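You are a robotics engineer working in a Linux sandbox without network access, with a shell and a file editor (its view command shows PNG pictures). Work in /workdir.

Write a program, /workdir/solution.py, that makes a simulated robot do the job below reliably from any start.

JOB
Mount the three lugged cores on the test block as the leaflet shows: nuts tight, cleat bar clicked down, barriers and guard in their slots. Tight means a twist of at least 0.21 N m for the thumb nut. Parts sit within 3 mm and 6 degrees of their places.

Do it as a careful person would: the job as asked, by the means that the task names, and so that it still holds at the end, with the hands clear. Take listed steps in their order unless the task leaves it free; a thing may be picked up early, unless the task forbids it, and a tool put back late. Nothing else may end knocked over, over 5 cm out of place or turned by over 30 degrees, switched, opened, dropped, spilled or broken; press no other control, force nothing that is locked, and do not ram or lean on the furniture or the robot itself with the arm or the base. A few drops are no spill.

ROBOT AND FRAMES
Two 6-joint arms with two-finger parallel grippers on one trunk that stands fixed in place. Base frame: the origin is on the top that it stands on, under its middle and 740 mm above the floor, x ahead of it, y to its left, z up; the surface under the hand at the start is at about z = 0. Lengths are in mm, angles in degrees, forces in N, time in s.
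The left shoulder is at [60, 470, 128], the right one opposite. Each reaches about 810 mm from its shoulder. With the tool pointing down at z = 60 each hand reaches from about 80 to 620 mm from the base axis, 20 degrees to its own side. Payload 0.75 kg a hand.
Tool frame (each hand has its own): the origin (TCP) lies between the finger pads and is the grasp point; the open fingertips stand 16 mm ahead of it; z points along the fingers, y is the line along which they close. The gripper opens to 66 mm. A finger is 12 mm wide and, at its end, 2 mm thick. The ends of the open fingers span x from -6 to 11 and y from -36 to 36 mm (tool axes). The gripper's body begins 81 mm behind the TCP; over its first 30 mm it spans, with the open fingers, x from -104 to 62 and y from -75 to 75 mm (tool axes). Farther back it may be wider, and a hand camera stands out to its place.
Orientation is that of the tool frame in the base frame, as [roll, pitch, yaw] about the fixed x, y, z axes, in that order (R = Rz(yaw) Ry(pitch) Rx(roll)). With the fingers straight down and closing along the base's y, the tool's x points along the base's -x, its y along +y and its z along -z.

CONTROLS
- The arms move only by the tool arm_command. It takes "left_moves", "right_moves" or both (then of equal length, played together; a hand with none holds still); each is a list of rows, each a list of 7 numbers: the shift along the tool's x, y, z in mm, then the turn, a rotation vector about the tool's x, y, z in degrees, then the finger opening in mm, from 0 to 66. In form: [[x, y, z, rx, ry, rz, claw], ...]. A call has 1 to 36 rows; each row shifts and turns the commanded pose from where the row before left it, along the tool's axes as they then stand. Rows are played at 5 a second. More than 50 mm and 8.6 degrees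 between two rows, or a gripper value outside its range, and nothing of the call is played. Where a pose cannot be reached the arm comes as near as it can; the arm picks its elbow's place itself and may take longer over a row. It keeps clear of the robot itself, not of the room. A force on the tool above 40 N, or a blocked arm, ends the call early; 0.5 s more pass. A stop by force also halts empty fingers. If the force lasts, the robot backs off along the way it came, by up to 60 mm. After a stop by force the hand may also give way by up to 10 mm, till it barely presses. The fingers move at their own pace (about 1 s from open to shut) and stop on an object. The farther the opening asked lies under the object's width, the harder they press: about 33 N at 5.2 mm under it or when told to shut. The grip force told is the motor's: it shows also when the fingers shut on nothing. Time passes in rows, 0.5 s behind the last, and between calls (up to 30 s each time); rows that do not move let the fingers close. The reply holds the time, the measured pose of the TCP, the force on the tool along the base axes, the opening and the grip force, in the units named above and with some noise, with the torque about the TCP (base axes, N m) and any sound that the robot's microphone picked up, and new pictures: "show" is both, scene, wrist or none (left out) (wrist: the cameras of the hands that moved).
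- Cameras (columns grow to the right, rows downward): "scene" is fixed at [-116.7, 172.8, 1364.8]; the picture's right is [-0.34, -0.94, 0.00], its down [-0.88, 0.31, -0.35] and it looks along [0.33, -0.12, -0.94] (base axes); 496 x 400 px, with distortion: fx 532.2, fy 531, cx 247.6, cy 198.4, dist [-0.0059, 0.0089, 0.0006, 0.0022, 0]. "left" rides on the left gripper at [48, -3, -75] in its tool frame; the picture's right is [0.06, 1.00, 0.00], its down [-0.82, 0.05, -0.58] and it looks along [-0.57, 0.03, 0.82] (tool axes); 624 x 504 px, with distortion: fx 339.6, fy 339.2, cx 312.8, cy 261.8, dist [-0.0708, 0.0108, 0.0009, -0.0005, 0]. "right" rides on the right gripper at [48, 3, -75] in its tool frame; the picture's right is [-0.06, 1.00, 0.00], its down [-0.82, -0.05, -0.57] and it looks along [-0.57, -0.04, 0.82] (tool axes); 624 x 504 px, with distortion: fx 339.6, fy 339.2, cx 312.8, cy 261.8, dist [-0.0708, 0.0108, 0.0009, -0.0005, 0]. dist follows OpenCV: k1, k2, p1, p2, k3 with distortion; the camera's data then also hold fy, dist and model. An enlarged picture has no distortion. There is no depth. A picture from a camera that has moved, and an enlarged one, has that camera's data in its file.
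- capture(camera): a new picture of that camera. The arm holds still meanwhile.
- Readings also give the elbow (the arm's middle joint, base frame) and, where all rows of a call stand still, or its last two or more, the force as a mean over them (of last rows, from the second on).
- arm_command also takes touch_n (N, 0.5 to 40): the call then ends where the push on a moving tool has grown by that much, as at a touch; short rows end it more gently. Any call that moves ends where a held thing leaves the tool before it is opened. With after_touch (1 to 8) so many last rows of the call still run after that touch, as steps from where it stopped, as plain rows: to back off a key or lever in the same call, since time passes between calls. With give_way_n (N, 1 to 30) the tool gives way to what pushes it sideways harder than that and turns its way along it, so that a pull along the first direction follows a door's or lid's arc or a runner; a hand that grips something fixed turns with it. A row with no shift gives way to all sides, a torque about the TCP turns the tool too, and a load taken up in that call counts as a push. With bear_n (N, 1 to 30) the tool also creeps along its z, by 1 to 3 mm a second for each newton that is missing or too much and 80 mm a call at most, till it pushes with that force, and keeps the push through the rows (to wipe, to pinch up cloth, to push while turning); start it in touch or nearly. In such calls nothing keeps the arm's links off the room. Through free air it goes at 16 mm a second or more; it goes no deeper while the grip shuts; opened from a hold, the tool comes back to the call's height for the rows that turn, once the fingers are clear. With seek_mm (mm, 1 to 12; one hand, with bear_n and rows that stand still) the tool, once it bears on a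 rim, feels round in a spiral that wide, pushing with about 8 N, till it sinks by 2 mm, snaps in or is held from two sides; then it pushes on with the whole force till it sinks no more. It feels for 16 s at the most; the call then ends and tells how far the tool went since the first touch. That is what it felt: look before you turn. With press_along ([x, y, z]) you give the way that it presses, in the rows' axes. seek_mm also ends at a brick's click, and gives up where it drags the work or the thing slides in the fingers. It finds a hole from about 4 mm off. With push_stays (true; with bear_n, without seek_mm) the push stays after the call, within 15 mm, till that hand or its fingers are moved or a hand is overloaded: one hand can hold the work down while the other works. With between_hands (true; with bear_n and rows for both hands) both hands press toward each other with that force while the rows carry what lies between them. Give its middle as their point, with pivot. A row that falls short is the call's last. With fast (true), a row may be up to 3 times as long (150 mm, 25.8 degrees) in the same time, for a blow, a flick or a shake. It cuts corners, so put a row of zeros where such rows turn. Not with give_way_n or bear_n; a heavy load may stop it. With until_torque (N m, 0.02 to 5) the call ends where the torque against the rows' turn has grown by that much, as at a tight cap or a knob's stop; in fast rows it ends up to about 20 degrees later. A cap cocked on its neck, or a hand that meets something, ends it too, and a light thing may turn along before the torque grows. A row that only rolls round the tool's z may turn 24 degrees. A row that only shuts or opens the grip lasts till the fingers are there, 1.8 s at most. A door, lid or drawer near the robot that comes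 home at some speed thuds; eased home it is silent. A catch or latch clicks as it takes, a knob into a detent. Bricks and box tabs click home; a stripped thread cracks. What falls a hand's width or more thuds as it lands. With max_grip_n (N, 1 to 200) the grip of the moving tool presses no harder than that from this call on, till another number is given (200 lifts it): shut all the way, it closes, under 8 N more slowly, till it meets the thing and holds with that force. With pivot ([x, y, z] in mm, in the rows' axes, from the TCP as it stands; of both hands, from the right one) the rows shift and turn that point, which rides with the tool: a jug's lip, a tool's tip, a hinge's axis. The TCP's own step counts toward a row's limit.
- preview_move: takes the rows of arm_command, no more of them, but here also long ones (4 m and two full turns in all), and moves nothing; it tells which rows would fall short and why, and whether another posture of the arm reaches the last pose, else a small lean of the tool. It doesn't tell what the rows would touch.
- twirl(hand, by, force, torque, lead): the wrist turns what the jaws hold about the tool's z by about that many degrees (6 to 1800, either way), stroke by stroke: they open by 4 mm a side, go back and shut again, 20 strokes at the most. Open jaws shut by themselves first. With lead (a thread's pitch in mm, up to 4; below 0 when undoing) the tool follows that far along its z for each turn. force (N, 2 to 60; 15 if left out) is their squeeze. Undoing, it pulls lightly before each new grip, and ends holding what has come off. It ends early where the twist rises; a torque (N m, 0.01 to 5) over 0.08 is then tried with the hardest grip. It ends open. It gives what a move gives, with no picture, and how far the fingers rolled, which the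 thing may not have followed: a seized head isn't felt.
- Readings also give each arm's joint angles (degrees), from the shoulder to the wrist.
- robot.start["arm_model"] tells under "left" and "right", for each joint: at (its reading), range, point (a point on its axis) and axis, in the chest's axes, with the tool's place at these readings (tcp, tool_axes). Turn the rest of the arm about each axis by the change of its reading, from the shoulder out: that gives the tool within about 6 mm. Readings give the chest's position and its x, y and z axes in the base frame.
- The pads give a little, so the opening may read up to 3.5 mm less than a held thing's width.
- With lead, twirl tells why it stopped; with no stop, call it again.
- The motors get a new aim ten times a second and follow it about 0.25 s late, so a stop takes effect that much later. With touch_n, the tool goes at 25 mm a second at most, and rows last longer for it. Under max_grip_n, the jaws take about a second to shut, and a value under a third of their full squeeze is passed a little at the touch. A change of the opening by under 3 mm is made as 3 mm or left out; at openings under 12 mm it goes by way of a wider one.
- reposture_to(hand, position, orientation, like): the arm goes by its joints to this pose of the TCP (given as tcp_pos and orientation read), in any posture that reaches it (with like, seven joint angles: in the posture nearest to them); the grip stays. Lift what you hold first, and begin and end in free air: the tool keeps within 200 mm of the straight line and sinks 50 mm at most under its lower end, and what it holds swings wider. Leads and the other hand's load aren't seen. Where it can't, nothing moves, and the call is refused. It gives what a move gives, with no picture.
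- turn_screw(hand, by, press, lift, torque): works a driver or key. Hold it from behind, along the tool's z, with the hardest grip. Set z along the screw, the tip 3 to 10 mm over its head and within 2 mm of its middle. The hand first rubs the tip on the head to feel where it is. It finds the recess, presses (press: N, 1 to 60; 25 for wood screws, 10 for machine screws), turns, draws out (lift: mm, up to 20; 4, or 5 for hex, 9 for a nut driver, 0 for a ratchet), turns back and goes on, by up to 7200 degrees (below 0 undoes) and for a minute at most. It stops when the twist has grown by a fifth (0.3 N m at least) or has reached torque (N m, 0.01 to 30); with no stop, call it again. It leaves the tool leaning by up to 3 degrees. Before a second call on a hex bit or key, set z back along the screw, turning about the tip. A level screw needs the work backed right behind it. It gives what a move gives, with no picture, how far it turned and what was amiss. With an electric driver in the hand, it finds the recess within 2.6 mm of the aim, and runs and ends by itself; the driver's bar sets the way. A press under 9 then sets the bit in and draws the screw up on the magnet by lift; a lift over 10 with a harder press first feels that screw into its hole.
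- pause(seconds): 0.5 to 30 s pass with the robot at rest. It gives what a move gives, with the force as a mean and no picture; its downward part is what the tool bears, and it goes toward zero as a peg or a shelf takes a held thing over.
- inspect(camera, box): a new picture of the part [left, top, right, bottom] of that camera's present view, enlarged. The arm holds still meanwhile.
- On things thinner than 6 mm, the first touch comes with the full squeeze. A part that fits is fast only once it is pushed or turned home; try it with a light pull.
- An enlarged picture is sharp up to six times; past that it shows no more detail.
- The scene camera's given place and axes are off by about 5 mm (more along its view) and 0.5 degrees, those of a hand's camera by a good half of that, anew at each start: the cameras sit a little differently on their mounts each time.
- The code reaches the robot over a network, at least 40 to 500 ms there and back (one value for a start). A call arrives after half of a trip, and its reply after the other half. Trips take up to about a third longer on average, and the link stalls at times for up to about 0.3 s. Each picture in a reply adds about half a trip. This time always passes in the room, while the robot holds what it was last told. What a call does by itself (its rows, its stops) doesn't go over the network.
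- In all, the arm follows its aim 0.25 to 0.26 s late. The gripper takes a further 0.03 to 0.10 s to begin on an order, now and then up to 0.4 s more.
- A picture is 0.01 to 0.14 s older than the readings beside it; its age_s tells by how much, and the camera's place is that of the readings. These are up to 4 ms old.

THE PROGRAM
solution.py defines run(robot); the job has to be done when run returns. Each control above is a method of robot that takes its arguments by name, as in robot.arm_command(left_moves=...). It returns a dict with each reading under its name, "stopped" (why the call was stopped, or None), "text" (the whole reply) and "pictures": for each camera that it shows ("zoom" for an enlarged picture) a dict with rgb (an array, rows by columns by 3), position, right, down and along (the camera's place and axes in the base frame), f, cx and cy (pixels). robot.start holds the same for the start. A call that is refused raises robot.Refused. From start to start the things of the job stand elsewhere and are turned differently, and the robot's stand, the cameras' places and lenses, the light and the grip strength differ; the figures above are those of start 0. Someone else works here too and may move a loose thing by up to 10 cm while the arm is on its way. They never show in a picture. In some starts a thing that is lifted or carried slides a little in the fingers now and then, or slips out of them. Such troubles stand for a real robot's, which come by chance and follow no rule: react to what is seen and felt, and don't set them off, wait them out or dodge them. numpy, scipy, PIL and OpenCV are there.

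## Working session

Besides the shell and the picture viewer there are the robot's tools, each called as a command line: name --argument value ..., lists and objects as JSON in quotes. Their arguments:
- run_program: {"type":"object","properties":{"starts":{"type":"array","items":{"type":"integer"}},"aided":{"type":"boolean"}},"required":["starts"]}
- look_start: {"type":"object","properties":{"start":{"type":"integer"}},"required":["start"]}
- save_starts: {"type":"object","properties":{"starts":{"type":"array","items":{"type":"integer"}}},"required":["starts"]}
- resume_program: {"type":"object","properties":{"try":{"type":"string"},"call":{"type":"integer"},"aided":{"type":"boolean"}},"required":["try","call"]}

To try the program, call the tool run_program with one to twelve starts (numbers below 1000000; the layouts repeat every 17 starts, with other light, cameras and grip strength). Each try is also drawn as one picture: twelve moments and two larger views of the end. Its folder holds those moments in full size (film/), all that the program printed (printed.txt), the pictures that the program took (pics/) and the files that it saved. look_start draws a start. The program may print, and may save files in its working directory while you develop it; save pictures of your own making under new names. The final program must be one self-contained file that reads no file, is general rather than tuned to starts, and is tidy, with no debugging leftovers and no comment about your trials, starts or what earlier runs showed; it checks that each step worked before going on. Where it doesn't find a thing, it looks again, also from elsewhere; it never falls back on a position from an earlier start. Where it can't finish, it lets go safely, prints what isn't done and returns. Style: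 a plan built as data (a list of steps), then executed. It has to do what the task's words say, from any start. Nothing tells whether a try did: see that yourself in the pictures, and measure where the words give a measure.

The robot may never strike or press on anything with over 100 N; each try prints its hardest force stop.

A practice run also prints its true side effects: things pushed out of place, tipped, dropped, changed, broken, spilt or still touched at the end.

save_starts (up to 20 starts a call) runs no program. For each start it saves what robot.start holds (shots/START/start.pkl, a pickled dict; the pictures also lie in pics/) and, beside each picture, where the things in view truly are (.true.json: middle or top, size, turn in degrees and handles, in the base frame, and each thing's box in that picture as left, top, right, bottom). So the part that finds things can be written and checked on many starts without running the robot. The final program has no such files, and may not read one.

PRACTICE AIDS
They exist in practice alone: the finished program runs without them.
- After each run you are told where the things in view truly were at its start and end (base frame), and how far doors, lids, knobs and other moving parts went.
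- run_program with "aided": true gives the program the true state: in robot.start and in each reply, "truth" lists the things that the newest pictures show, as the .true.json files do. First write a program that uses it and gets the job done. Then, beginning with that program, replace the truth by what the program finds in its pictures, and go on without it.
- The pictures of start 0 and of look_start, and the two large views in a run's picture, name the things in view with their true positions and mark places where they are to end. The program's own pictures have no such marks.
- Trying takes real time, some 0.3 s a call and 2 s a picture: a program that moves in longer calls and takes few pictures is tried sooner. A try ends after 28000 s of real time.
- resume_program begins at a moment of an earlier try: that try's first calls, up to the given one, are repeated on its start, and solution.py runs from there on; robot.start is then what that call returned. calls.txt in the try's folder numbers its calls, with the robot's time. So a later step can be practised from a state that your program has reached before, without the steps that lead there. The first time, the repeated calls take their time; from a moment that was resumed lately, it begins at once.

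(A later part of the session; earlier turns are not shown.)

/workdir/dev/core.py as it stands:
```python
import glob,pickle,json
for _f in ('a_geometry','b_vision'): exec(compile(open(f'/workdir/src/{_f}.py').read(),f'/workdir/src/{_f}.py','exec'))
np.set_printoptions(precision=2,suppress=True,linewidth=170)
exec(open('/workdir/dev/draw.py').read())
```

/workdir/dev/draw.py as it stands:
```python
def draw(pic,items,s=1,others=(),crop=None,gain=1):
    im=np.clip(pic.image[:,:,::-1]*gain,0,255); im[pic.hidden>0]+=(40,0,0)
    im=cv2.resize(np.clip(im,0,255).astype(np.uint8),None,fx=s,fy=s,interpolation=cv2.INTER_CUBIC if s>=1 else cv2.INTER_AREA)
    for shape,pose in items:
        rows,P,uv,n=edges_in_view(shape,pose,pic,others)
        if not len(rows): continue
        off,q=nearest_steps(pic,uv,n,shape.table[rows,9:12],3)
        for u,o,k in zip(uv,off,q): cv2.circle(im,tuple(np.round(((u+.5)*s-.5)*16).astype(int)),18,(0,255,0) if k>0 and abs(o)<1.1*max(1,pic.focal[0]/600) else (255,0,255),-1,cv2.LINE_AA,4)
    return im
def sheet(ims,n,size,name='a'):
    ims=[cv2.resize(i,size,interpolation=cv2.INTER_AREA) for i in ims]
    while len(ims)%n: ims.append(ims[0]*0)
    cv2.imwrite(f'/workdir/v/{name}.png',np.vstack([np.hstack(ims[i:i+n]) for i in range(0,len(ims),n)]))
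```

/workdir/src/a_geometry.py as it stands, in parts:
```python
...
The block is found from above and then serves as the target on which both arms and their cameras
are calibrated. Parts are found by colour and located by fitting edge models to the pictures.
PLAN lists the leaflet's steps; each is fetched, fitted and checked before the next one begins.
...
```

View /workdir/v/a.png

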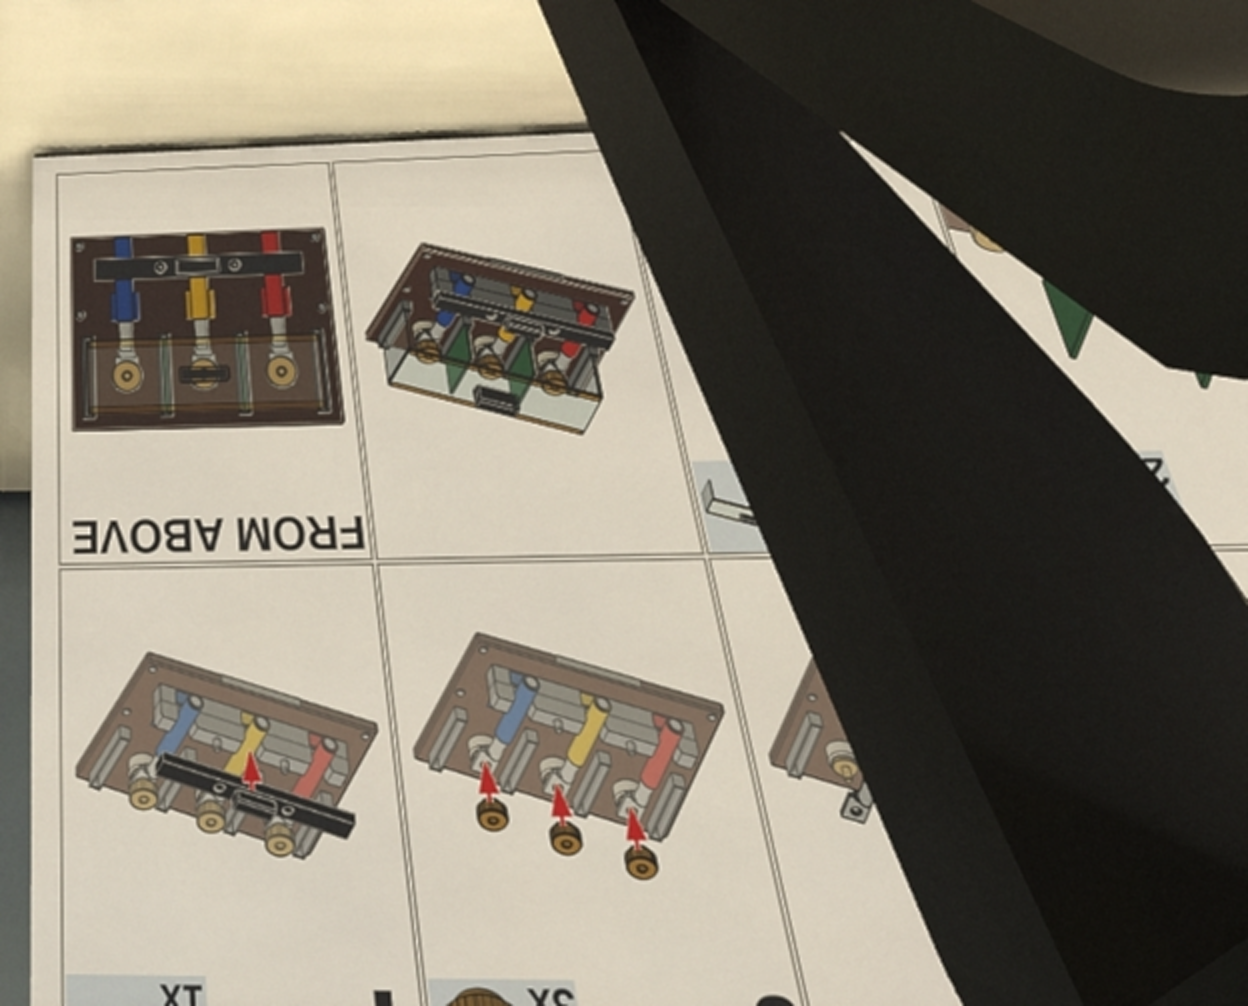

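View /workdir/v/b.png

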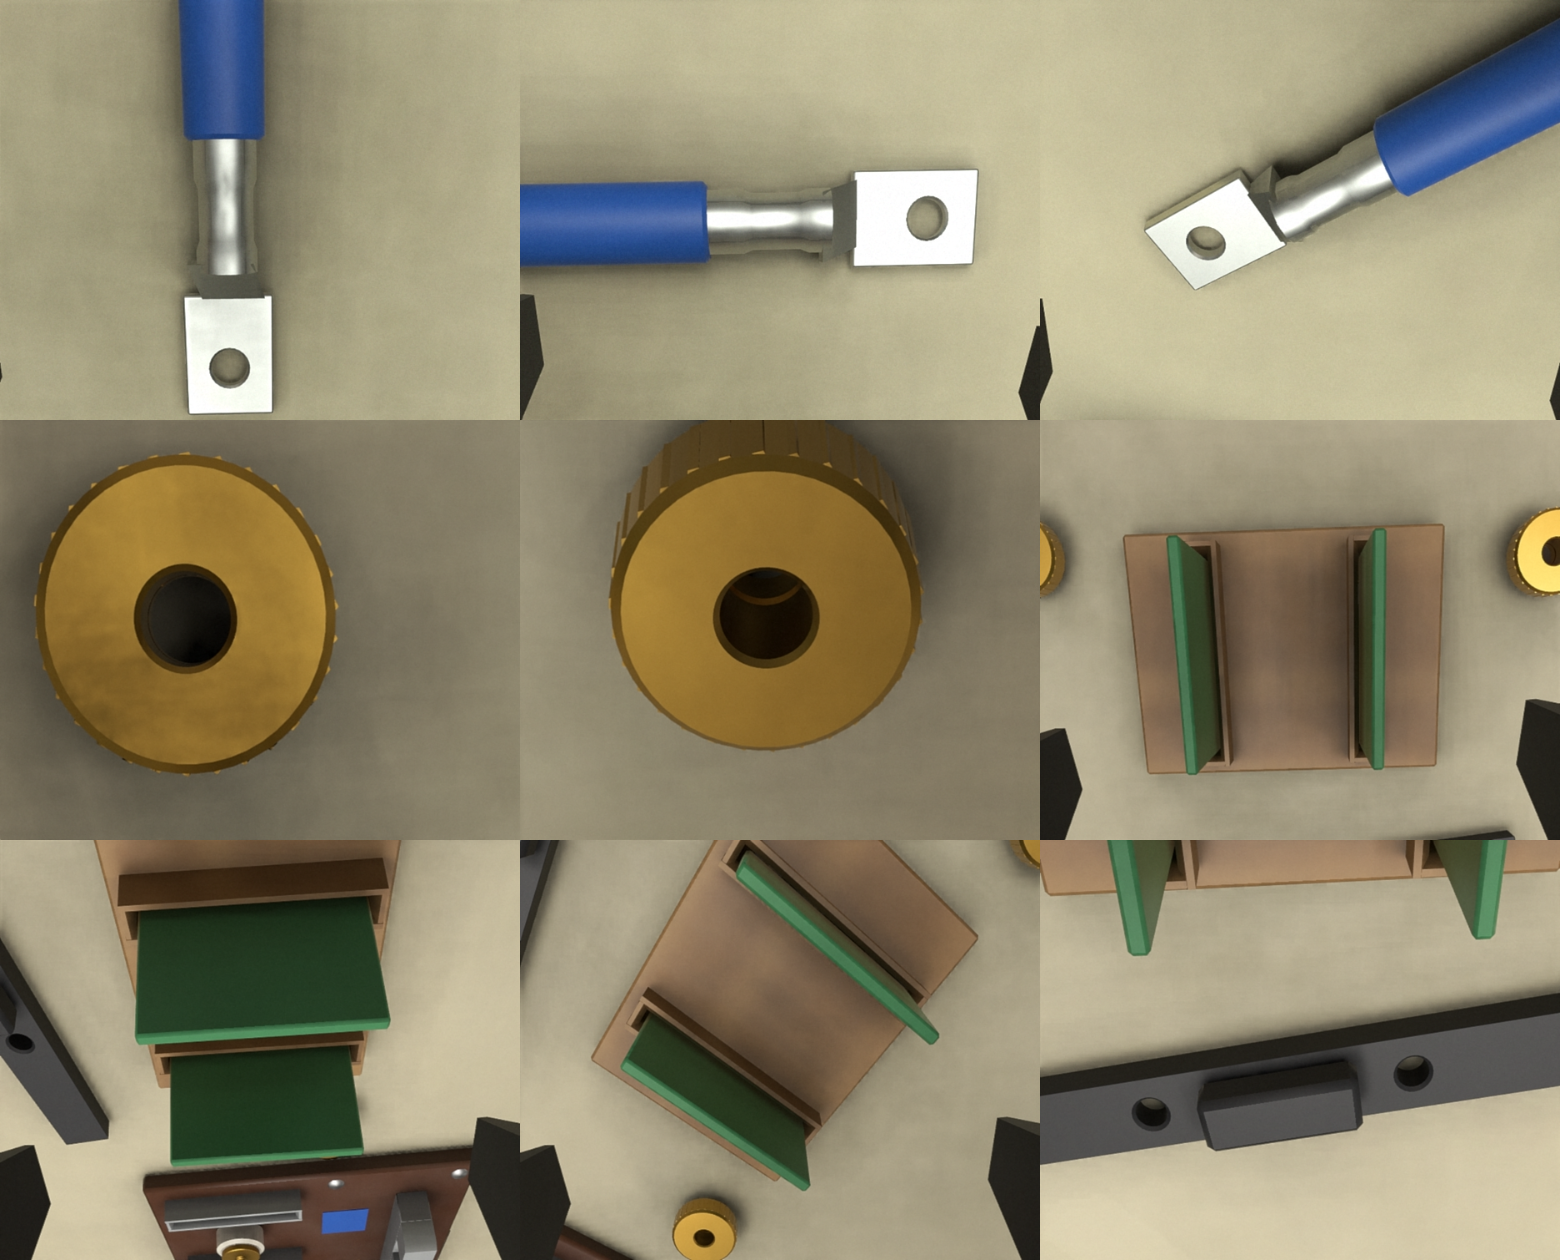

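```bash
cd /workdir/dev && cat > t1.py <<'E'
from core import *
ims=[]
for k in range(17):
    s=pickle.load(open(f'../shots/{k}/start.pkl','rb')); im=np.ascontiguousarray(s['pictures']['scene']['rgb'][:,:,::-1]); cv2.putText(im,str(k),(5,25),0,.9,(0,0,255),2); ims.append(im)
    t=json.load(open(glob.glob(f'../shots/{k}/**/*scene*.true.json',recursive=True)[0]))
    if k==0: print(json.dumps(t)[:1500])
sheet(ims,5,(397,320))
F=pickle.load(open('fing.pkl','rb')); print(type(F),len(F),F[0].keys() if isinstance(F[0],dict) else F[0])
sheet([f['pic']['rgb'][:,:,::-1] for f in F],3,(520,420),'b')
E
python3 t1.py
```

```text
{"time_s": 0.0, "things": [{"name": "lugged core", "centre": [351.0, 230.0, 9.0], "size": [22.0, 150.0, 18.0], "yaw": -73.0, "tilt": 0, "foot_top_z": [0.0, 18.0], "box": [159, 217, 184, 250]}, {"name": "lugged core", "centre": [132.0, 240.0, 9.0], "size": [22.0, 150.0, 18.0], "yaw": -168.0, "tilt": 0, "foot_top_z": [0.0, 18.0], "box": [159, 286, 214, 324]}, {"name": "lugged core", "centre": [364.0, 359.0, 9.0], "size": [22.0, 150.0, 18.0], "yaw": -110.0, "tilt": 0, "foot_top_z": [0.0, 18.0], "box": [112, 211, 125, 265]}, {"name": "phase barrier", "centre": [362.0, -231.0, 42.0], "size": [4.0, 70.0, 60.0], "yaw": -66.0, "tilt": 0, "foot_top_z": [12.0, 72.0], "box": [315, 156, 337, 176]}, {"name": "phase barrier", "centre": [387.0, -285.0, 42.0], "size": [4.0, 70.0, 60.0], "yaw": -66.0, "tilt": 0, "foot_top_z": [12.0, 72.0], "box": [336, 148, 352, 162]}, {"name": "terminal guard", "centre": [326.0, 19.0, 47.0], "size": [229.0, 70.0, 94.0], "yaw": -170.0, "tilt": 0, "foot_top_z": [0.0, 94.0], "box": [212, 167, 277, 252]}, {"name": "thumb nut", "centre": [470.0, -98.0, 9.0], "size": [29.0, 29.0, 18.0], "yaw": -129.0, "tilt": 0, "foot_top_z": [0.0, 18.0], "box":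 [260, 144, 271, 156]}, {"name": "thumb nut", "centre": [316.0, -426.0, 9.0], "size": [29.0, 29.0, 18.0], "yaw": -156.0, "tilt": 0, "foot_top_z": [0.0, 18.0], "box": [389, 156, 400, 166]}, {"name": "thumb nut", "centre": [130.0, -335.0, 9.0], "size": [29.0, 29.0, 18.0], "yaw": -39.0, "tilt": 0, "foot_top_z": [0.0, 18.0], "b
<class 'tuple'> 2 [('arm_command', {'right_moves': [[9.546851425365785, -36.92847817105357, 1.7136267740964446, -0.15034708583780967, -0.09947394843225699, 0.06745008485179393, 66], [9.506245675788696, -36.94404086670182, 1.600164516511865, -0.15034708583780967, -0.09947394843225699, 0.06745008485179393, 66], [9.465424847675477, -36.95925794220899, 1.4867325593926008, -0.15034708583780967, -0.09947394843225699, 0.06745008485179393, 66], [9.424389401718043, -36.97412922583964, 1.3733321828985237, -0.15034708583780967, -0.09947394843225699, 0.06745008485179393, 66], [9.383139801030435, -36.988654549760795, 1.2599646668330957, -0.15034708583780967, -0.09947394843225699, 0.06745008485179393, 66], [9.341676511143568, -37.00283375004391, 1.1466312906289258, -0.15034708583780967, -0.09947394843225699, 0.06745008485179393, 66], [0, 0, 0, 0, 0, 0, 66]], 'show': 'none'}, {'stopped': None, 'text': "time_s: 2.1\nleft_tcp_pos: [318.8, 153.0, 233.2]\nleft_orientation: [179.0, -0.7, 179.8]\nleft_ft_force: [-0.3, 0.7, -1.2]\nleft_torque: [-0.18, -0.04, -0.03]\nleft_grip_width: 65.9\nleft_gripper_force: 0.0\nleft_joint angles: [50.8, 10.7, 0.0, 75.2, 0.0, 95.3, 50.5]\nleft_elbow: [132.0, 380.9, 411.9]\nright_tcp_pos: [259.4, -378.1, 260.7]\nright_orientation: [179.5, 0.3, 179.8]\nright_ft_force: [4.8, 3.9, 4.0]\nright_torque: [0.03, -0.06, -0.1]\nright_grip_width: 65.9\nright_gripper_force: 0.1\nright_joint angles: [24.5, -26.3, 0.0, 109.2, 0.3, 96.7, 24.7]\nright_elbow: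 [-12.9, -502.8, 423.1]\nright joints allow a turn about the tool's z of: [150.0, -200.0]\nchest position: [0.0, -0.1, 127.9]\nchest axes: [[1.0, 0.0, 0.0], [0.0, 1.0, 0.0], [0.0, 0.0, 1.0]]", 'time_s': 2.1, 'left_tcp_pos': [318.8, 153.0, 233.2], 'left_orientation': [179.0, -0.7, 179.8], 'left_ft_force': [-0.3, 0.7, -1.2], 'left_torque': [-0.18, -0.04, -0.03], 'left_grip_width': 65.9, 'left_gripper_force': 0.0, 'left_joint angles': [50.8, 10.7, 0.0, 75.2, 0.0, 95.3, 50.5], 'left_elbow': [132.0, 380.9, 411.9], 'right_tcp_pos': [259.4, -378.1, 260.7], 'right_orientation': [179.5, 0.3, 179.8], 'right_ft_force': [4.8, 3.9, 4.0], 'right_torque': [0.03, -0.06, -0.1], 'right_grip_width': 65.9, 'right_gripper_force': 0.1, 'right_joint angles': [24.5, -26.3, 0.0, 109.2, 0.3, 96.7, 24.7], 'right_elbow': [-12.9, -502.8, 423.1], "right joints allow a turn about the tool's z of": [150.0, -200.0], 'chest position': [0.0, -0.1, 127.9], 'chest axes': [[1.0, 0.0, 0.0], [0.0, 1.0, 0.0], [0.0, 0.0, 1.0]], 'truth': [{'name': 'lugged core', 'centre': [127.0, 154.0, 9.0], 'size': [22.0, 150.0, 18.0], 'yaw': -88.0, 'tilt': 0, 'foot_top_z': [0.0, 18.0]}, {'name': 'lugged core', 'centre': [375.0, 256.0, 9.0], 'size': [22.0, 150.0, 18.0], 'yaw': -90.0, 'tilt': 0, 'foot_top_z': [0.0, 18.0]}, {'name': 'lugged core', 'centre': [330.0, 444.0, 9.0], 'size': [22.0, 150.0, 18.0], 'yaw': -110.0, 'tilt': 0, 'foot_top_z': [0.0, 18.0]}, {'name': 'phase barrier', 'centre': [346.0, -190.0, 42.0], 'size': [4.0, 70.0, 60.0], 'yaw': -92.0, 'tilt': 0, 'foot_top_z': [12.0, 72.0]}, {'name': 'phase barrier', 'centre': [343.0, -250.0, 42.0], 'size': [4.0, 70.0, 60.0], 'yaw': -92.0, 'tilt': 0, 'foot_top_z': [12.0, 72.0]}, {'name': 'terminal guard', 'centre': [588.0, 395.0, 47.0], 'size': [229.0, 70.0, 94.0], 'yaw': -141.0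, 'tilt': 0, 'foot_top_z': [0.0, 94.0]}, {'name': 'thumb nut', 'centre': [315.0, -120.0, 9.0], 'size': [29.0, 29.0, 18.0], 'yaw': 155.0, 'tilt': 0, 'foot_top_z': [0.0, 18.0]}, {'name': 'thumb nut', 'centre': [302.0, -317.0, 9.0], 'size': [29.0, 29.0, 18.0], 'yaw': -147.0, 'tilt': 0, 'foot_top_z': [0.0, 18.0]}, {'name': 'thumb nut', 'centre': [230.0, -318.0, 9.0], 'size': [29.0, 29.0, 18.0], 'yaw': 112.0, 'tilt': 0, 'foot_top_z': [0.0, 18.0]}, {'name': 'cleat bar', 'centre': [444.0, -233.0, 12.0], 'size': [210.0, 22.0, 24.0], 'yaw': 94.0, 'tilt': 0, 'foot_top_z': [0.0, 24.0]}, {'name': 'slotted plywood holder', 'centre': [345.0, -220.0, 13.0], 'size': [120.0, 90.0, 26.0], 'yaw': -92.0, 'tilt': 0, 'foot_top_z': [0.0, 26.0]}, {'name': 'leaflet', 'centre': [670.0, 36.0, 133.0], 'size': [420.0, 193.0, 265.0], 'yaw': -89.0, 'tilt': 0, 'foot_top_z': [0.0, 265.0]}]}, None), ('arm_command', {'left_moves': [[-3.27146723165732, -23.547328760905202, 22.88954860581656, 0.22551942930807867, -0.1994064011864588, -0.07656803580843415, 66], [-3.1602136924924555, -23.46132742887297, 22.993255308742082, 0.22551942930807867, -0.1994064011864588, -0.07656803580843415, 66], [-3.0487157883041465, -23.374770492682952, 23.09623478960463, 0.22551942930807867, -0.1994064011864588, -0.07656803580843415, 66], [-2.9369767961066513, -23.287660496314036, 23.198484021753355, 0.22551942930807867, -0.1994064011864588, -0.07656803580843415, 66], [0, 0, 0, 0, 0, 0, 66], [0, 0, 0, 0, 0, 0, 66]], 'show': 'none'}, {'stopped': None, 'text': "time_s: 4.1\nleft_tcp_pos: [330.5, 63.9, 142.6]\nleft_orientation: [179.7, 0.0, 179.9]\nleft_ft_force: [-5.7, 8.7, -1.3]\nleft_mean force: [-6.01, 10.07, -2.61]\nleft_torque: [0.06, 0.14, -0.12]\nleft_grip_width: 65.9\nleft_gripper_force: 0.0\nleft_joint angles: [56.4, 27.2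, 0.0, 67.7, -0.1, 85.4, 56.3]\nleft_elbow: [164.9, 311.9, 367.8]\nright_tcp_pos: [259.2, -378.3, 260.5]\nright_orientation: [179.6, 0.2, 179.8]\nright_ft_force: [4.2, 3.6, 2.8]\nright_mean force: [4.45, 3.83, 3.29]\nright_torque: [0.06, -0.07, -0.15]\nright_grip_width: 65.9\nright_gripper_force: 0.0\nright_joint angles: [24.4, -26.3, 0.0, 109.3, 0.3, 96.7, 24.7]\nright_elbow: [-12.9, -502.8, 423.1]\nleft joints allow a turn about the tool's z of: [230.0, -110.0]\nchest position: [0.0, -0.1, 127.9]\nchest axes: [[1.0, 0.0, 0.0], [0.0, 1.0, 0.0], [0.0, 0.0, 1.0]]", 'time_s': 4.1, 'left_tcp_pos': [330.5, 63.9, 142.6], 'left_orientation': [179.7, 0.0, 179.9], 'left_ft_force': [-5.7, 8.7, -1.3], 'left_mean force': [-6.01, 10.07, -2.61], 'left_torque': [0.06, 0.14, -0.12], 'left_grip_width': 65.9, 'left_gripper_force': 0.0, 'left_joint angles': [56.4, 27.2, 0.0, 67.7, -0.1, 85.4, 56.3], 'left_elbow': [164.9, 311.9, 367.8], 'right_tcp_pos': [259.2, -378.3, 260.5], 'right_orientation': [179.6, 0.2, 179.8], 'right_ft_force': [4.2, 3.6, 2.8], 'right_mean force': [4.45, 3.83, 3.29], 'right_torque': [0.06, -0.07, -0.15], 'right_grip_width': 65.9, 'right_gripper_force': 0.0, 'right_joint angles': [24.4, -26.3, 0.0, 109.3, 0.3, 96.7, 24.7], 'right_elbow': [-12.9, -502.8, 423.1], "left joints allow a turn about the tool's z of": [230.0, -110.0], 'chest position': [0.0, -0.1, 127.9], 'chest axes': [[1.0, 0.0, 0.0], [0.0, 1.0, 0.0], [0.0, 0.0, 1.0]], 'truth': [{'name': 'lugged core', 'centre': [127.0, 154.0, 9.0], 'size': [22.0, 150.0, 18.0], 'yaw': -88.0, 'tilt': 0, 'foot_top_z': [0.0, 18.0]}, {'name': 'lugged core', 'centre': [375.0, 256.0, 9.0], 'size': [22.0, 150.0, 18.0], 'yaw': -90.0, 'tilt': 0, 'foot_top_z': [0.0, 18.0]}, {'name': 'lugged core', 'centre': [330.0, 444.0, 9.0], 'size':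 [22.0, 150.0, 18.0], 'yaw': -110.0, 'tilt': 0, 'foot_top_z': [0.0, 18.0]}, {'name': 'phase barrier', 'centre': [346.0, -190.0, 42.0], 'size': [4.0, 70.0, 60.0], 'yaw': -92.0, 'tilt': 0, 'foot_top_z': [12.0, 72.0]}, {'name': 'phase barrier', 'centre': [343.0, -250.0, 42.0], 'size': [4.0, 70.0, 60.0], 'yaw': -92.0, 'tilt': 0, 'foot_top_z': [12.0, 72.0]}, {'name': 'terminal guard', 'centre': [588.0, 395.0, 47.0], 'size': [229.0, 70.0, 94.0], 'yaw': -141.0, 'tilt': 0, 'foot_top_z': [0.0, 94.0]}, {'name': 'thumb nut', 'centre': [315.0, -120.0, 9.0], 'size': [29.0, 29.0, 18.0], 'yaw': 155.0, 'tilt': 0, 'foot_top_z': [0.0, 18.0]}, {'name': 'thumb nut', 'centre': [302.0, -317.0, 9.0], 'size': [29.0, 29.0, 18.0], 'yaw': -147.0, 'tilt': 0, 'foot_top_z': [0.0, 18.0]}, {'name': 'thumb nut', 'centre': [230.0, -318.0, 9.0], 'size': [29.0, 29.0, 18.0], 'yaw': 112.0, 'tilt': 0, 'foot_top_z': [0.0, 18.0]}, {'name': 'cleat bar', 'centre': [444.0, -233.0, 12.0], 'size': [210.0, 22.0, 24.0], 'yaw': 94.0, 'tilt': 0, 'foot_top_z': [0.0, 24.0]}, {'name': 'slotted plywood holder', 'centre': [345.0, -220.0, 13.0], 'size': [120.0, 90.0, 26.0], 'yaw': -92.0, 'tilt': 0, 'foot_top_z': [0.0, 26.0]}, {'name': 'leaflet', 'centre': [670.0, 36.0, 133.0], 'size': [420.0, 193.0, 265.0], 'yaw': -89.0, 'tilt': 0, 'foot_top_z': [0.0, 265.0]}]}, None), ('arm_command', {'left_moves': [[-10.445804070263367, 4.29839977686251, -27.726419769726874, 2.1177102515306565, -2.0817788043999896, 0.38821377258658313, 66], [0.0, 0.0, 0.0, 0.0, 0.0, 0.0, 66], [11.360301722358422, -3.9453767394690167, 24.866971654231005, -1.7670503652254663, 2.1995345623335525, -0.2550761015620013, 66]]}, {'stopped': None, 'text': "time_s: 5.7\nleft_tcp_pos: [332.9, 61.8, 148.8]\nleft_orientation: [-179.3, 0.6, -179.9]\nleft_ft_force: [1.2,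 -1.1, 3.5]\nleft_torque: [0.12, 0.07, -0.11]\nleft_grip_width: 65.9\nleft_gripper_force: 0.0\nleft_joint angles: [56.3, 26.8, 0.0, 67.0, 0.0, 85.2, 56.3]\nleft_elbow: [165.2, 313.0, 369.1]\nright_tcp_pos: [259.1, -378.4, 260.4]\nright_orientation: [179.6, 0.2, 179.8]\nright_ft_force: [3.4, 3.8, 3.4]\nright_torque: [0.04, -0.09, -0.12]\nright_grip_width: 65.9\nright_gripper_force: 0.1\nright_joint angles: [24.4, -26.4, 0.0, 109.3, 0.3, 96.8, 24.6]\nright_elbow: [-12.9, -502.8, 423.1]\nleft joints allow a turn about the tool's z of: [230.0, -110.0]\nchest position: [0.0, -0.1, 127.9]\nchest axes: [[1.0, 0.0, 0.0], [0.0, 1.0, 0.0], [0.0, 0.0, 1.0]]", 'time_s': 5.7, 'left_tcp_pos': [332.9, 61.8, 148.8], 'left_orientation': [-179.3, 0.6, -179.9], 'left_ft_force': [1.2, -1.1, 3.5], 'left_torque': [0.12, 0.07, -0.11], 'left_grip_width': 65.9, 'left_gripper_force': 0.0, 'left_joint angles': [56.3, 26.8, 0.0, 67.0, 0.0, 85.2, 56.3], 'left_elbow': [165.2, 313.0, 369.1], 'right_tcp_pos': [259.1, -378.4, 260.4], 'right_orientation': [179.6, 0.2, 179.8], 'right_ft_force': [3.4, 3.8, 3.4], 'right_torque': [0.04, -0.09, -0.12], 'right_grip_width': 65.9, 'right_gripper_force': 0.1, 'right_joint angles': [24.4, -26.4, 0.0, 109.3, 0.3, 96.8, 24.6], 'right_elbow': [-12.9, -502.8, 423.1], "left joints allow a turn about the tool's z of": [230.0, -110.0], 'chest position': [0.0, -0.1, 127.9], 'chest axes': [[1.0, 0.0, 0.0], [0.0, 1.0, 0.0], [0.0, 0.0, 1.0]], 'truth': [{'name': 'lugged core', 'centre': [127.0, 154.0, 9.0], 'size': [22.0, 150.0, 18.0], 'yaw': -88.0, 'tilt': 0, 'foot_top_z': [0.0, 18.0]}, {'name': 'lugged core', 'centre': [375.0, 256.0, 9.0], 'size': [22.0, 150.0, 18.0], 'yaw': -90.0, 'tilt': 0, 'foot_top_z': [0.0, 18.0]}, {'name': 'lugged core', 'centre': [330.0, 444.0, 9.0],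 'size': [22.0, 150.0, 18.0], 'yaw': -110.0, 'tilt': 0, 'foot_top_z': [0.0, 18.0]}, {'name': 'phase barrier', 'centre': [346.0, -190.0, 42.0], 'size': [4.0, 70.0, 60.0], 'yaw': -92.0, 'tilt': 0, 'foot_top_z': [12.0, 72.0]}, {'name': 'phase barrier', 'centre': [343.0, -250.0, 42.0], 'size': [4.0, 70.0, 60.0], 'yaw': -92.0, 'tilt': 0, 'foot_top_z': [12.0, 72.0]}, {'name': 'terminal guard', 'centre': [588.0, 395.0, 47.0], 'size': [229.0, 70.0, 94.0], 'yaw': -141.0, 'tilt': 0, 'foot_top_z': [0.0, 94.0]}, {'name': 'thumb nut', 'centre': [315.0, -120.0, 9.0], 'size': [29.0, 29.0, 18.0], 'yaw': 155.0, 'tilt': 0, 'foot_top_z': [0.0, 18.0]}, {'name': 'thumb nut', 'centre': [302.0, -317.0, 9.0], 'size': [29.0, 29.0, 18.0], 'yaw': -147.0, 'tilt': 0, 'foot_top_z': [0.0, 18.0]}, {'name': 'thumb nut', 'centre': [230.0, -318.0, 9.0], 'size': [29.0, 29.0, 18.0], 'yaw': 112.0, 'tilt': 0, 'foot_top_z': [0.0, 18.0]}, {'name': 'cleat bar', 'centre': [444.0, -233.0, 12.0], 'size': [210.0, 22.0, 24.0], 'yaw': 94.0, 'tilt': 0, 'foot_top_z': [0.0, 24.0]}, {'name': 'slotted plywood holder', 'centre': [345.0, -220.0, 13.0], 'size': [120.0, 90.0, 26.0], 'yaw': -92.0, 'tilt': 0, 'foot_top_z': [0.0, 26.0]}, {'name': 'leaflet', 'centre': [670.0, 36.0, 133.0], 'size': [420.0, 193.0, 265.0], 'yaw': -89.0, 'tilt': 0, 'foot_top_z': [0.0, 265.0]}]}, ('rep', 0, array([-56.55,  27.53,  67.07,  -0.29,  85.17, -56.39]))), ('arm_command', {'left_moves': [[-11.359585223763622, 6.441692097780715, -21.191746323742755, 0.9890689040826378, -2.3173225637366044, -0.24307775017716915, 66], [0.0, 0.0, 0.0, 0.0, 0.0, 0.0, 66], [11.537967184922765, -4.025526495405974, 24.74116725985942, -1.7839120045127281, 2.1708955664202936, -0.22133170145245698, 66]]}, {'stopped': None, 'text': "time_s: 7.1\nleft_tcp_pos: [334.2, 64.1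, 141.7]\nleft_orientation: [-180.0, 0.8, -179.5]\nleft_ft_force: [0.7, 0.5, 4.1]\nleft_torque: [0.12, 0.01, -0.11]\nleft_grip_width: 65.9\nleft_gripper_force: 0.1\nleft_joint angles: [56.2, 27.1, 0.0, 68.0, -0.7, 84.5, 56.8]\nleft_elbow: [165.0, 312.1, 368.0]\nright_tcp_pos: [259.0, -378.5, 260.3]\nright_orientation: [179.6, 0.2, 179.8]\nright_ft_force: [3.5, 3.6, 2.9]\nright_torque: [0.05, -0.07, -0.09]\nright_grip_width: 65.9\nright_gripper_force: 0.0\nright_joint angles: [24.4, -26.4, 0.0, 109.3, 0.3, 96.8, 24.6]\nright_elbow: [-12.9, -502.8, 423.1]\nleft joints allow a turn about the tool's z of: [230.0, -110.0]\nchest position: [0.0, -0.1, 127.9]\nchest axes: [[1.0, 0.0, 0.0], [0.0, 1.0, 0.0], [0.0, 0.0, 1.0]]", 'time_s': 7.1, 'left_tcp_pos': [334.2, 64.1, 141.7], 'left_orientation': [-180.0, 0.8, -179.5], 'left_ft_force': [0.7, 0.5, 4.1], 'left_torque': [0.12, 0.01, -0.11], 'left_grip_width': 65.9, 'left_gripper_force': 0.1, 'left_joint angles': [56.2, 27.1, 0.0, 68.0, -0.7, 84.5, 56.8], 'left_elbow': [165.0, 312.1, 368.0], 'right_tcp_pos': [259.0, -378.5, 260.3], 'righ< truncated 302343 characters >t_joint angles': [42.3, -6.5, 0.0, 102.7, 0.1, 83.9, 42.4], 'left_elbow': [78.9, 452.9, 433.0], 'right_tcp_pos': [258.1, -380.1, 260.5], 'right_orientation': [179.6, 0.2, 179.7], 'right_ft_force': [0.5, 0.6, 0.6], 'right_mean force': [0.02, 0.12, 0.17], 'right_torque': [-0.01, 0.01, -0.03], 'right_grip_width': 65.9, 'right_gripper_force': 0.0, 'right_joint angles': [24.1, -26.7, 0.0, 109.5, 0.3, 96.8, 24.4], 'right_elbow': [-14.0, -503.1, 423.1], "left joints allow a turn about the tool's z of": [210.0, -130.0], 'chest position': [0.0, -0.1, 127.9], 'chest axes': [[1.0, 0.0, 0.0], [0.0, 1.0, 0.0], [0.0, 0.0, 1.0]], 'truth': [{'name': 'lugged core', 'centre': [127.0, 154.0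, 9.0], 'size': [22.0, 150.0, 18.0], 'yaw': -88.0, 'tilt': 0, 'foot_top_z': [0.0, 18.0]}, {'name': 'lugged core', 'centre': [375.0, 256.0, 9.0], 'size': [22.0, 150.0, 18.0], 'yaw': -90.0, 'tilt': 0, 'foot_top_z': [0.0, 18.0]}, {'name': 'lugged core', 'centre': [330.0, 444.0, 9.0], 'size': [22.0, 150.0, 18.0], 'yaw': -110.0, 'tilt': 0, 'foot_top_z': [0.0, 18.0]}, {'name': 'phase barrier', 'centre': [346.0, -190.0, 42.0], 'size': [4.0, 70.0, 60.0], 'yaw': -92.0, 'tilt': 0, 'foot_top_z': [12.0, 72.0]}, {'name': 'phase barrier', 'centre': [343.0, -250.0, 42.0], 'size': [4.0, 70.0, 60.0], 'yaw': -92.0, 'tilt': 0, 'foot_top_z': [12.0, 72.0]}, {'name': 'terminal guard', 'centre': [588.0, 395.0, 47.0], 'size': [229.0, 70.0, 94.0], 'yaw': -141.0, 'tilt': 0, 'foot_top_z': [0.0, 94.0]}, {'name': 'thumb nut', 'centre': [315.0, -120.0, 9.0], 'size': [29.0, 29.0, 18.0], 'yaw': 155.0, 'tilt': 0, 'foot_top_z': [0.0, 18.0]}, {'name': 'thumb nut', 'centre': [302.0, -317.0, 9.0], 'size': [29.0, 29.0, 18.0], 'yaw': -147.0, 'tilt': 0, 'foot_top_z': [0.0, 18.0]}, {'name': 'thumb nut', 'centre': [230.0, -318.0, 9.0], 'size': [29.0, 29.0, 18.0], 'yaw': 112.0, 'tilt': 0, 'foot_top_z': [0.0, 18.0]}, {'name': 'cleat bar', 'centre': [444.0, -233.0, 12.0], 'size': [210.0, 22.0, 24.0], 'yaw': 94.0, 'tilt': 0, 'foot_top_z': [0.0, 24.0]}, {'name': 'slotted plywood holder', 'centre': [345.0, -220.0, 13.0], 'size': [120.0, 90.0, 26.0], 'yaw': -92.0, 'tilt': 0, 'foot_top_z': [0.0, 26.0]}, {'name': 'leaflet', 'centre': [670.0, 36.0, 133.0], 'size': [420.0, 193.0, 265.0], 'yaw': -89.0, 'tilt': 0, 'foot_top_z': [0.0, 265.0]}]}, None), ('capture', {'camera': 'left'}, {'stopped': None, 'text': 'taken', 'taken': '', 'truth': [{'name': 'lugged core', 'centre': [127.0, 154.0, 9.0], 'size': [22.0, 150.0, 18.0], 'yaw':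 -88.0, 'tilt': 0, 'foot_top_z': [0.0, 18.0]}, {'name': 'lugged core', 'centre': [375.0, 256.0, 9.0], 'size': [22.0, 150.0, 18.0], 'yaw': -90.0, 'tilt': 0, 'foot_top_z': [0.0, 18.0]}, {'name': 'lugged core', 'centre': [330.0, 444.0, 9.0], 'size': [22.0, 150.0, 18.0], 'yaw': -110.0, 'tilt': 0, 'foot_top_z': [0.0, 18.0]}, {'name': 'phase barrier', 'centre': [346.0, -190.0, 42.0], 'size': [4.0, 70.0, 60.0], 'yaw': -92.0, 'tilt': 0, 'foot_top_z': [12.0, 72.0]}, {'name': 'phase barrier', 'centre': [343.0, -250.0, 42.0], 'size': [4.0, 70.0, 60.0], 'yaw': -92.0, 'tilt': 0, 'foot_top_z': [12.0, 72.0]}, {'name': 'terminal guard', 'centre': [588.0, 395.0, 47.0], 'size': [229.0, 70.0, 94.0], 'yaw': -141.0, 'tilt': 0, 'foot_top_z': [0.0, 94.0]}, {'name': 'thumb nut', 'centre': [315.0, -120.0, 9.0], 'size': [29.0, 29.0, 18.0], 'yaw': 155.0, 'tilt': 0, 'foot_top_z': [0.0, 18.0]}, {'name': 'thumb nut', 'centre': [302.0, -317.0, 9.0], 'size': [29.0, 29.0, 18.0], 'yaw': -147.0, 'tilt': 0, 'foot_top_z': [0.0, 18.0]}, {'name': 'thumb nut', 'centre': [230.0, -318.0, 9.0], 'size': [29.0, 29.0, 18.0], 'yaw': 112.0, 'tilt': 0, 'foot_top_z': [0.0, 18.0]}, {'name': 'cleat bar', 'centre': [444.0, -233.0, 12.0], 'size': [210.0, 22.0, 24.0], 'yaw': 94.0, 'tilt': 0, 'foot_top_z': [0.0, 24.0]}, {'name': 'slotted plywood holder', 'centre': [345.0, -220.0, 13.0], 'size': [120.0, 90.0, 26.0], 'yaw': -92.0, 'tilt': 0, 'foot_top_z': [0.0, 26.0]}, {'name': 'leaflet', 'centre': [670.0, 36.0, 133.0], 'size': [420.0, 193.0, 265.0], 'yaw': -89.0, 'tilt': 0, 'foot_top_z': [0.0, 265.0]}]}, None), ('arm_command', {'left_moves': [[0.0, 0.0, 0.0, 0.0, 0.0, 0.0, 4], [0, 0, 0, 0, 0, 0, 4], [0, 0, 0, 0, 0, 0, 4], [0, 0, 0, 0, 0, 0, 4], [0, 0, 0, 0, 0, 0, 4], [0, 0, 0, 0, 0, 0, 4]], 'show': 'none'}, {'stopped': None, 'text':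 "time_s: 164.5\nleft_tcp_pos: [298.3, 252.5, 200.7]\nleft_orientation: [180.0, -0.2, -179.9]\nleft_ft_force: [-0.2, -2.0, -0.5]\nleft_mean force: [0.94, -1.4, -0.75]\nleft_torque: [-0.12, -0.06, 0.05]\nleft_grip_width: 4.0\nleft_gripper_force: 0.1\nleft_joint angles: [42.3, -6.5, 0.0, 102.7, 0.1, 84.0, 42.4]\nleft_elbow: [78.1, 453.0, 433.0]\nright_tcp_pos: [258.1, -380.1, 260.5]\nright_orientation: [179.6, 0.2, 179.7]\nright_ft_force: [0.4, 0.9, 0.5]\nright_mean force: [0.13, 0.16, 0.16]\nright_torque: [0.01, 0.01, -0.02]\nright_grip_width: 65.9\nright_gripper_force: 0.0\nright_joint angles: [24.1, -26.7, 0.0, 109.5, 0.3, 96.8, 24.4]\nright_elbow: [-14.0, -503.1, 423.1]\nleft joints allow a turn about the tool's z of: [210.0, -130.0]\nchest position: [0.0, -0.1, 127.9]\nchest axes: [[1.0, 0.0, 0.0], [0.0, 1.0, 0.0], [0.0, 0.0, 1.0]]", 'time_s': 164.5, 'left_tcp_pos': [298.3, 252.5, 200.7], 'left_orientation': [180.0, -0.2, -179.9], 'left_ft_force': [-0.2, -2.0, -0.5], 'left_mean force': [0.94, -1.4, -0.75], 'left_torque': [-0.12, -0.06, 0.05], 'left_grip_width': 4.0, 'left_gripper_force': 0.1, 'left_joint angles': [42.3, -6.5, 0.0, 102.7, 0.1, 84.0, 42.4], 'left_elbow': [78.1, 453.0, 433.0], 'right_tcp_pos': [258.1, -380.1, 260.5], 'right_orientation': [179.6, 0.2, 179.7], 'right_ft_force': [0.4, 0.9, 0.5], 'right_mean force': [0.13, 0.16, 0.16], 'right_torque': [0.01, 0.01, -0.02], 'right_grip_width': 65.9, 'right_gripper_force': 0.0, 'right_joint angles': [24.1, -26.7, 0.0, 109.5, 0.3, 96.8, 24.4], 'right_elbow': [-14.0, -503.1, 423.1], "left joints allow a turn about the tool's z of": [210.0, -130.0], 'chest position': [0.0, -0.1, 127.9], 'chest axes': [[1.0, 0.0, 0.0], [0.0, 1.0, 0.0], [0.0, 0.0, 1.0]], 'truth': [{'name': 'lugged core', 'centre': [127.0, 154.0, 9.0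], 'size': [22.0, 150.0, 18.0], 'yaw': -88.0, 'tilt': 0, 'foot_top_z': [0.0, 18.0]}, {'name': 'lugged core', 'centre': [375.0, 256.0, 9.0], 'size': [22.0, 150.0, 18.0], 'yaw': -90.0, 'tilt': 0, 'foot_top_z': [0.0, 18.0]}, {'name': 'lugged core', 'centre': [330.0, 444.0, 9.0], 'size': [22.0, 150.0, 18.0], 'yaw': -110.0, 'tilt': 0, 'foot_top_z': [0.0, 18.0]}, {'name': 'phase barrier', 'centre': [346.0, -190.0, 42.0], 'size': [4.0, 70.0, 60.0], 'yaw': -92.0, 'tilt': 0, 'foot_top_z': [12.0, 72.0]}, {'name': 'phase barrier', 'centre': [343.0, -250.0, 42.0], 'size': [4.0, 70.0, 60.0], 'yaw': -92.0, 'tilt': 0, 'foot_top_z': [12.0, 72.0]}, {'name': 'terminal guard', 'centre': [588.0, 395.0, 47.0], 'size': [229.0, 70.0, 94.0], 'yaw': -141.0, 'tilt': 0, 'foot_top_z': [0.0, 94.0]}, {'name': 'thumb nut', 'centre': [315.0, -120.0, 9.0], 'size': [29.0, 29.0, 18.0], 'yaw': 155.0, 'tilt': 0, 'foot_top_z': [0.0, 18.0]}, {'name': 'thumb nut', 'centre': [302.0, -317.0, 9.0], 'size': [29.0, 29.0, 18.0], 'yaw': -147.0, 'tilt': 0, 'foot_top_z': [0.0, 18.0]}, {'name': 'thumb nut', 'centre': [230.0, -318.0, 9.0], 'size': [29.0, 29.0, 18.0], 'yaw': 112.0, 'tilt': 0, 'foot_top_z': [0.0, 18.0]}, {'name': 'cleat bar', 'centre': [444.0, -233.0, 12.0], 'size': [210.0, 22.0, 24.0], 'yaw': 94.0, 'tilt': 0, 'foot_top_z': [0.0, 24.0]}, {'name': 'slotted plywood holder', 'centre': [345.0, -220.0, 13.0], 'size': [120.0, 90.0, 26.0], 'yaw': -92.0, 'tilt': 0, 'foot_top_z': [0.0, 26.0]}, {'name': 'leaflet', 'centre': [670.0, 36.0, 133.0], 'size': [420.0, 193.0, 265.0], 'yaw': -89.0, 'tilt': 0, 'foot_top_z': [0.0, 265.0]}]}, None), ('capture', {'camera': 'left'}, {'stopped': None, 'text': 'taken', 'taken': '', 'truth': [{'name': 'lugged core', 'centre': [127.0, 154.0, 9.0], 'size': [22.0, 150.0, 18.0], 'yaw':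 -88.0, 'tilt': 0, 'foot_top_z': [0.0, 18.0]}, {'name': 'lugged core', 'centre': [375.0, 256.0, 9.0], 'size': [22.0, 150.0, 18.0], 'yaw': -90.0, 'tilt': 0, 'foot_top_z': [0.0, 18.0]}, {'name': 'lugged core', 'centre': [330.0, 444.0, 9.0], 'size': [22.0, 150.0, 18.0], 'yaw': -110.0, 'tilt': 0, 'foot_top_z': [0.0, 18.0]}, {'name': 'phase barrier', 'centre': [346.0, -190.0, 42.0], 'size': [4.0, 70.0, 60.0], 'yaw': -92.0, 'tilt': 0, 'foot_top_z': [12.0, 72.0]}, {'name': 'phase barrier', 'centre': [343.0, -250.0, 42.0], 'size': [4.0, 70.0, 60.0], 'yaw': -92.0, 'tilt': 0, 'foot_top_z': [12.0, 72.0]}, {'name': 'terminal guard', 'centre': [588.0, 395.0, 47.0], 'size': [229.0, 70.0, 94.0], 'yaw': -141.0, 'tilt': 0, 'foot_top_z': [0.0, 94.0]}, {'name': 'thumb nut', 'centre': [315.0, -120.0, 9.0], 'size': [29.0, 29.0, 18.0], 'yaw': 155.0, 'tilt': 0, 'foot_top_z': [0.0, 18.0]}, {'name': 'thumb nut', 'centre': [302.0, -317.0, 9.0], 'size': [29.0, 29.0, 18.0], 'yaw': -147.0, 'tilt': 0, 'foot_top_z': [0.0, 18.0]}, {'name': 'thumb nut', 'centre': [230.0, -318.0, 9.0], 'size': [29.0, 29.0, 18.0], 'yaw': 112.0, 'tilt': 0, 'foot_top_z': [0.0, 18.0]}, {'name': 'cleat bar', 'centre': [444.0, -233.0, 12.0], 'size': [210.0, 22.0, 24.0], 'yaw': 94.0, 'tilt': 0, 'foot_top_z': [0.0, 24.0]}, {'name': 'slotted plywood holder', 'centre': [345.0, -220.0, 13.0], 'size': [120.0, 90.0, 26.0], 'yaw': -92.0, 'tilt': 0, 'foot_top_z': [0.0, 26.0]}, {'name': 'leaflet', 'centre': [670.0, 36.0, 133.0], 'size': [420.0, 193.0, 265.0], 'yaw': -89.0, 'tilt': 0, 'foot_top_z': [0.0, 265.0]}]}, None), ('arm_command', {'left_moves': [[0.0, 0.0, 0.0, 0.0, 0.0, 0.0, 0], [0, 0, 0, 0, 0, 0, 0], [0, 0, 0, 0, 0, 0, 0], [0, 0, 0, 0, 0, 0, 0], [0, 0, 0, 0, 0, 0, 0], [0, 0, 0, 0, 0, 0, 0]], 'show': 'none'}, {'stopped': None, 'text':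 "time_s: 167.3\nleft_tcp_pos: [298.6, 252.1, 200.8]\nleft_orientation: [-179.8, -0.2, -180.0]\nleft_ft_force: [2.3, -2.5, 1.4]\nleft_mean force: [2.28, -2.57, 0.67]\nleft_torque: [0.04, 0.15, 0.0]\nleft_grip_width: 0.0\nleft_gripper_force: 25.6\nleft_joint angles: [42.2, -6.6, 0.0, 102.7, 0.3, 83.9, 42.2]\nleft_elbow: [78.1, 453.0, 433.0]\nright_tcp_pos: [258.1, -380.1, 260.5]\nright_orientation: [179.6, 0.2, 179.8]\nright_ft_force: [-0.3, -0.4, -0.2]\nright_mean force: [0.05, 0.04, -0.07]\nright_torque: [0.0, -0.02, -0.03]\nright_grip_width: 65.9\nright_gripper_force: 0.2\nright_joint angles: [24.1, -26.7, 0.0, 109.5, 0.3, 96.8, 24.4]\nright_elbow: [-14.0, -503.1, 423.1]\nleft joints allow a turn about the tool's z of: [210.0, -130.0]\nchest position: [0.0, -0.1, 127.9]\nchest axes: [[1.0, 0.0, 0.0], [0.0, 1.0, 0.0], [0.0, 0.0, 1.0]]", 'time_s': 167.3, 'left_tcp_pos': [298.6, 252.1, 200.8], 'left_orientation': [-179.8, -0.2, -180.0], 'left_ft_force': [2.3, -2.5, 1.4], 'left_mean force': [2.28, -2.57, 0.67], 'left_torque': [0.04, 0.15, 0.0], 'left_grip_width': 0.0, 'left_gripper_force': 25.6, 'left_joint angles': [42.2, -6.6, 0.0, 102.7, 0.3, 83.9, 42.2], 'left_elbow': [78.1, 453.0, 433.0], 'right_tcp_pos': [258.1, -380.1, 260.5], 'right_orientation': [179.6, 0.2, 179.8], 'right_ft_force': [-0.3, -0.4, -0.2], 'right_mean force': [0.05, 0.04, -0.07], 'right_torque': [0.0, -0.02, -0.03], 'right_grip_width': 65.9, 'right_gripper_force': 0.2, 'right_joint angles': [24.1, -26.7, 0.0, 109.5, 0.3, 96.8, 24.4], 'right_elbow': [-14.0, -503.1, 423.1], "left joints allow a turn about the tool's z of": [210.0, -130.0], 'chest position': [0.0, -0.1, 127.9], 'chest axes': [[1.0, 0.0, 0.0], [0.0, 1.0, 0.0], [0.0, 0.0, 1.0]], 'truth': [{'name': 'lugged core', 'centre': [127.0, 154.0, 9.0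], 'size': [22.0, 150.0, 18.0], 'yaw': -88.0, 'tilt': 0, 'foot_top_z': [0.0, 18.0]}, {'name': 'lugged core', 'centre': [375.0, 256.0, 9.0], 'size': [22.0, 150.0, 18.0], 'yaw': -90.0, 'tilt': 0, 'foot_top_z': [0.0, 18.0]}, {'name': 'lugged core', 'centre': [330.0, 444.0, 9.0], 'size': [22.0, 150.0, 18.0], 'yaw': -110.0, 'tilt': 0, 'foot_top_z': [0.0, 18.0]}, {'name': 'phase barrier', 'centre': [346.0, -190.0, 42.0], 'size': [4.0, 70.0, 60.0], 'yaw': -92.0, 'tilt': 0, 'foot_top_z': [12.0, 72.0]}, {'name': 'phase barrier', 'centre': [343.0, -250.0, 42.0], 'size': [4.0, 70.0, 60.0], 'yaw': -92.0, 'tilt': 0, 'foot_top_z': [12.0, 72.0]}, {'name': 'terminal guard', 'centre': [588.0, 395.0, 47.0], 'size': [229.0, 70.0, 94.0], 'yaw': -141.0, 'tilt': 0, 'foot_top_z': [0.0, 94.0]}, {'name': 'thumb nut', 'centre': [315.0, -120.0, 9.0], 'size': [29.0, 29.0, 18.0], 'yaw': 155.0, 'tilt': 0, 'foot_top_z': [0.0, 18.0]}, {'name': 'thumb nut', 'centre': [302.0, -317.0, 9.0], 'size': [29.0, 29.0, 18.0], 'yaw': -147.0, 'tilt': 0, 'foot_top_z': [0.0, 18.0]}, {'name': 'thumb nut', 'centre': [230.0, -318.0, 9.0], 'size': [29.0, 29.0, 18.0], 'yaw': 112.0, 'tilt': 0, 'foot_top_z': [0.0, 18.0]}, {'name': 'cleat bar', 'centre': [444.0, -233.0, 12.0], 'size': [210.0, 22.0, 24.0], 'yaw': 94.0, 'tilt': 0, 'foot_top_z': [0.0, 24.0]}, {'name': 'slotted plywood holder', 'centre': [345.0, -220.0, 13.0], 'size': [120.0, 90.0, 26.0], 'yaw': -92.0, 'tilt': 0, 'foot_top_z': [0.0, 26.0]}, {'name': 'leaflet', 'centre': [670.0, 36.0, 133.0], 'size': [420.0, 193.0, 265.0], 'yaw': -89.0, 'tilt': 0, 'foot_top_z': [0.0, 265.0]}]}, None), ('capture', {'camera': 'left'}, {'stopped': None, 'text': 'taken', 'taken': '', 'truth': [{'name': 'lugged core', 'centre': [127.0, 154.0, 9.0], 'size': [22.0, 150.0, 18.0], 'yaw':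 -88.0, 'tilt': 0, 'foot_top_z': [0.0, 18.0]}, {'name': 'lugged core', 'centre': [375.0, 256.0, 9.0], 'size': [22.0, 150.0, 18.0], 'yaw': -90.0, 'tilt': 0, 'foot_top_z': [0.0, 18.0]}, {'name': 'lugged core', 'centre': [330.0, 444.0, 9.0], 'size': [22.0, 150.0, 18.0], 'yaw': -110.0, 'tilt': 0, 'foot_top_z': [0.0, 18.0]}, {'name': 'phase barrier', 'centre': [346.0, -190.0, 42.0], 'size': [4.0, 70.0, 60.0], 'yaw': -92.0, 'tilt': 0, 'foot_top_z': [12.0, 72.0]}, {'name': 'phase barrier', 'centre': [343.0, -250.0, 42.0], 'size': [4.0, 70.0, 60.0], 'yaw': -92.0, 'tilt': 0, 'foot_top_z': [12.0, 72.0]}, {'name': 'terminal guard', 'centre': [588.0, 395.0, 47.0], 'size': [229.0, 70.0, 94.0], 'yaw': -141.0, 'tilt': 0, 'foot_top_z': [0.0, 94.0]}, {'name': 'thumb nut', 'centre': [315.0, -120.0, 9.0], 'size': [29.0, 29.0, 18.0], 'yaw': 155.0, 'tilt': 0, 'foot_top_z': [0.0, 18.0]}, {'name': 'thumb nut', 'centre': [302.0, -317.0, 9.0], 'size': [29.0, 29.0, 18.0], 'yaw': -147.0, 'tilt': 0, 'foot_top_z': [0.0, 18.0]}, {'name': 'thumb nut', 'centre': [230.0, -318.0, 9.0], 'size': [29.0, 29.0, 18.0], 'yaw': 112.0, 'tilt': 0, 'foot_top_z': [0.0, 18.0]}, {'name': 'cleat bar', 'centre': [444.0, -233.0, 12.0], 'size': [210.0, 22.0, 24.0], 'yaw': 94.0, 'tilt': 0, 'foot_top_z': [0.0, 24.0]}, {'name': 'slotted plywood holder', 'centre': [345.0, -220.0, 13.0], 'size': [120.0, 90.0, 26.0], 'yaw': -92.0, 'tilt': 0, 'foot_top_z': [0.0, 26.0]}, {'name': 'leaflet', 'centre': [670.0, 36.0, 133.0], 'size': [420.0, 193.0, 265.0], 'yaw': -89.0, 'tilt': 0, 'foot_top_z': [0.0, 265.0]}]}, None)]Traceback (most recent call last):
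  File "/workdir/dev/t1.py", line 9, in <module>
    sheet([f['pic']['rgb'][:,:,::-1] for f in F],3,(520,420),'b')
           ~^^^^^^^
TypeError: list indices must be integers or slices, not str
```

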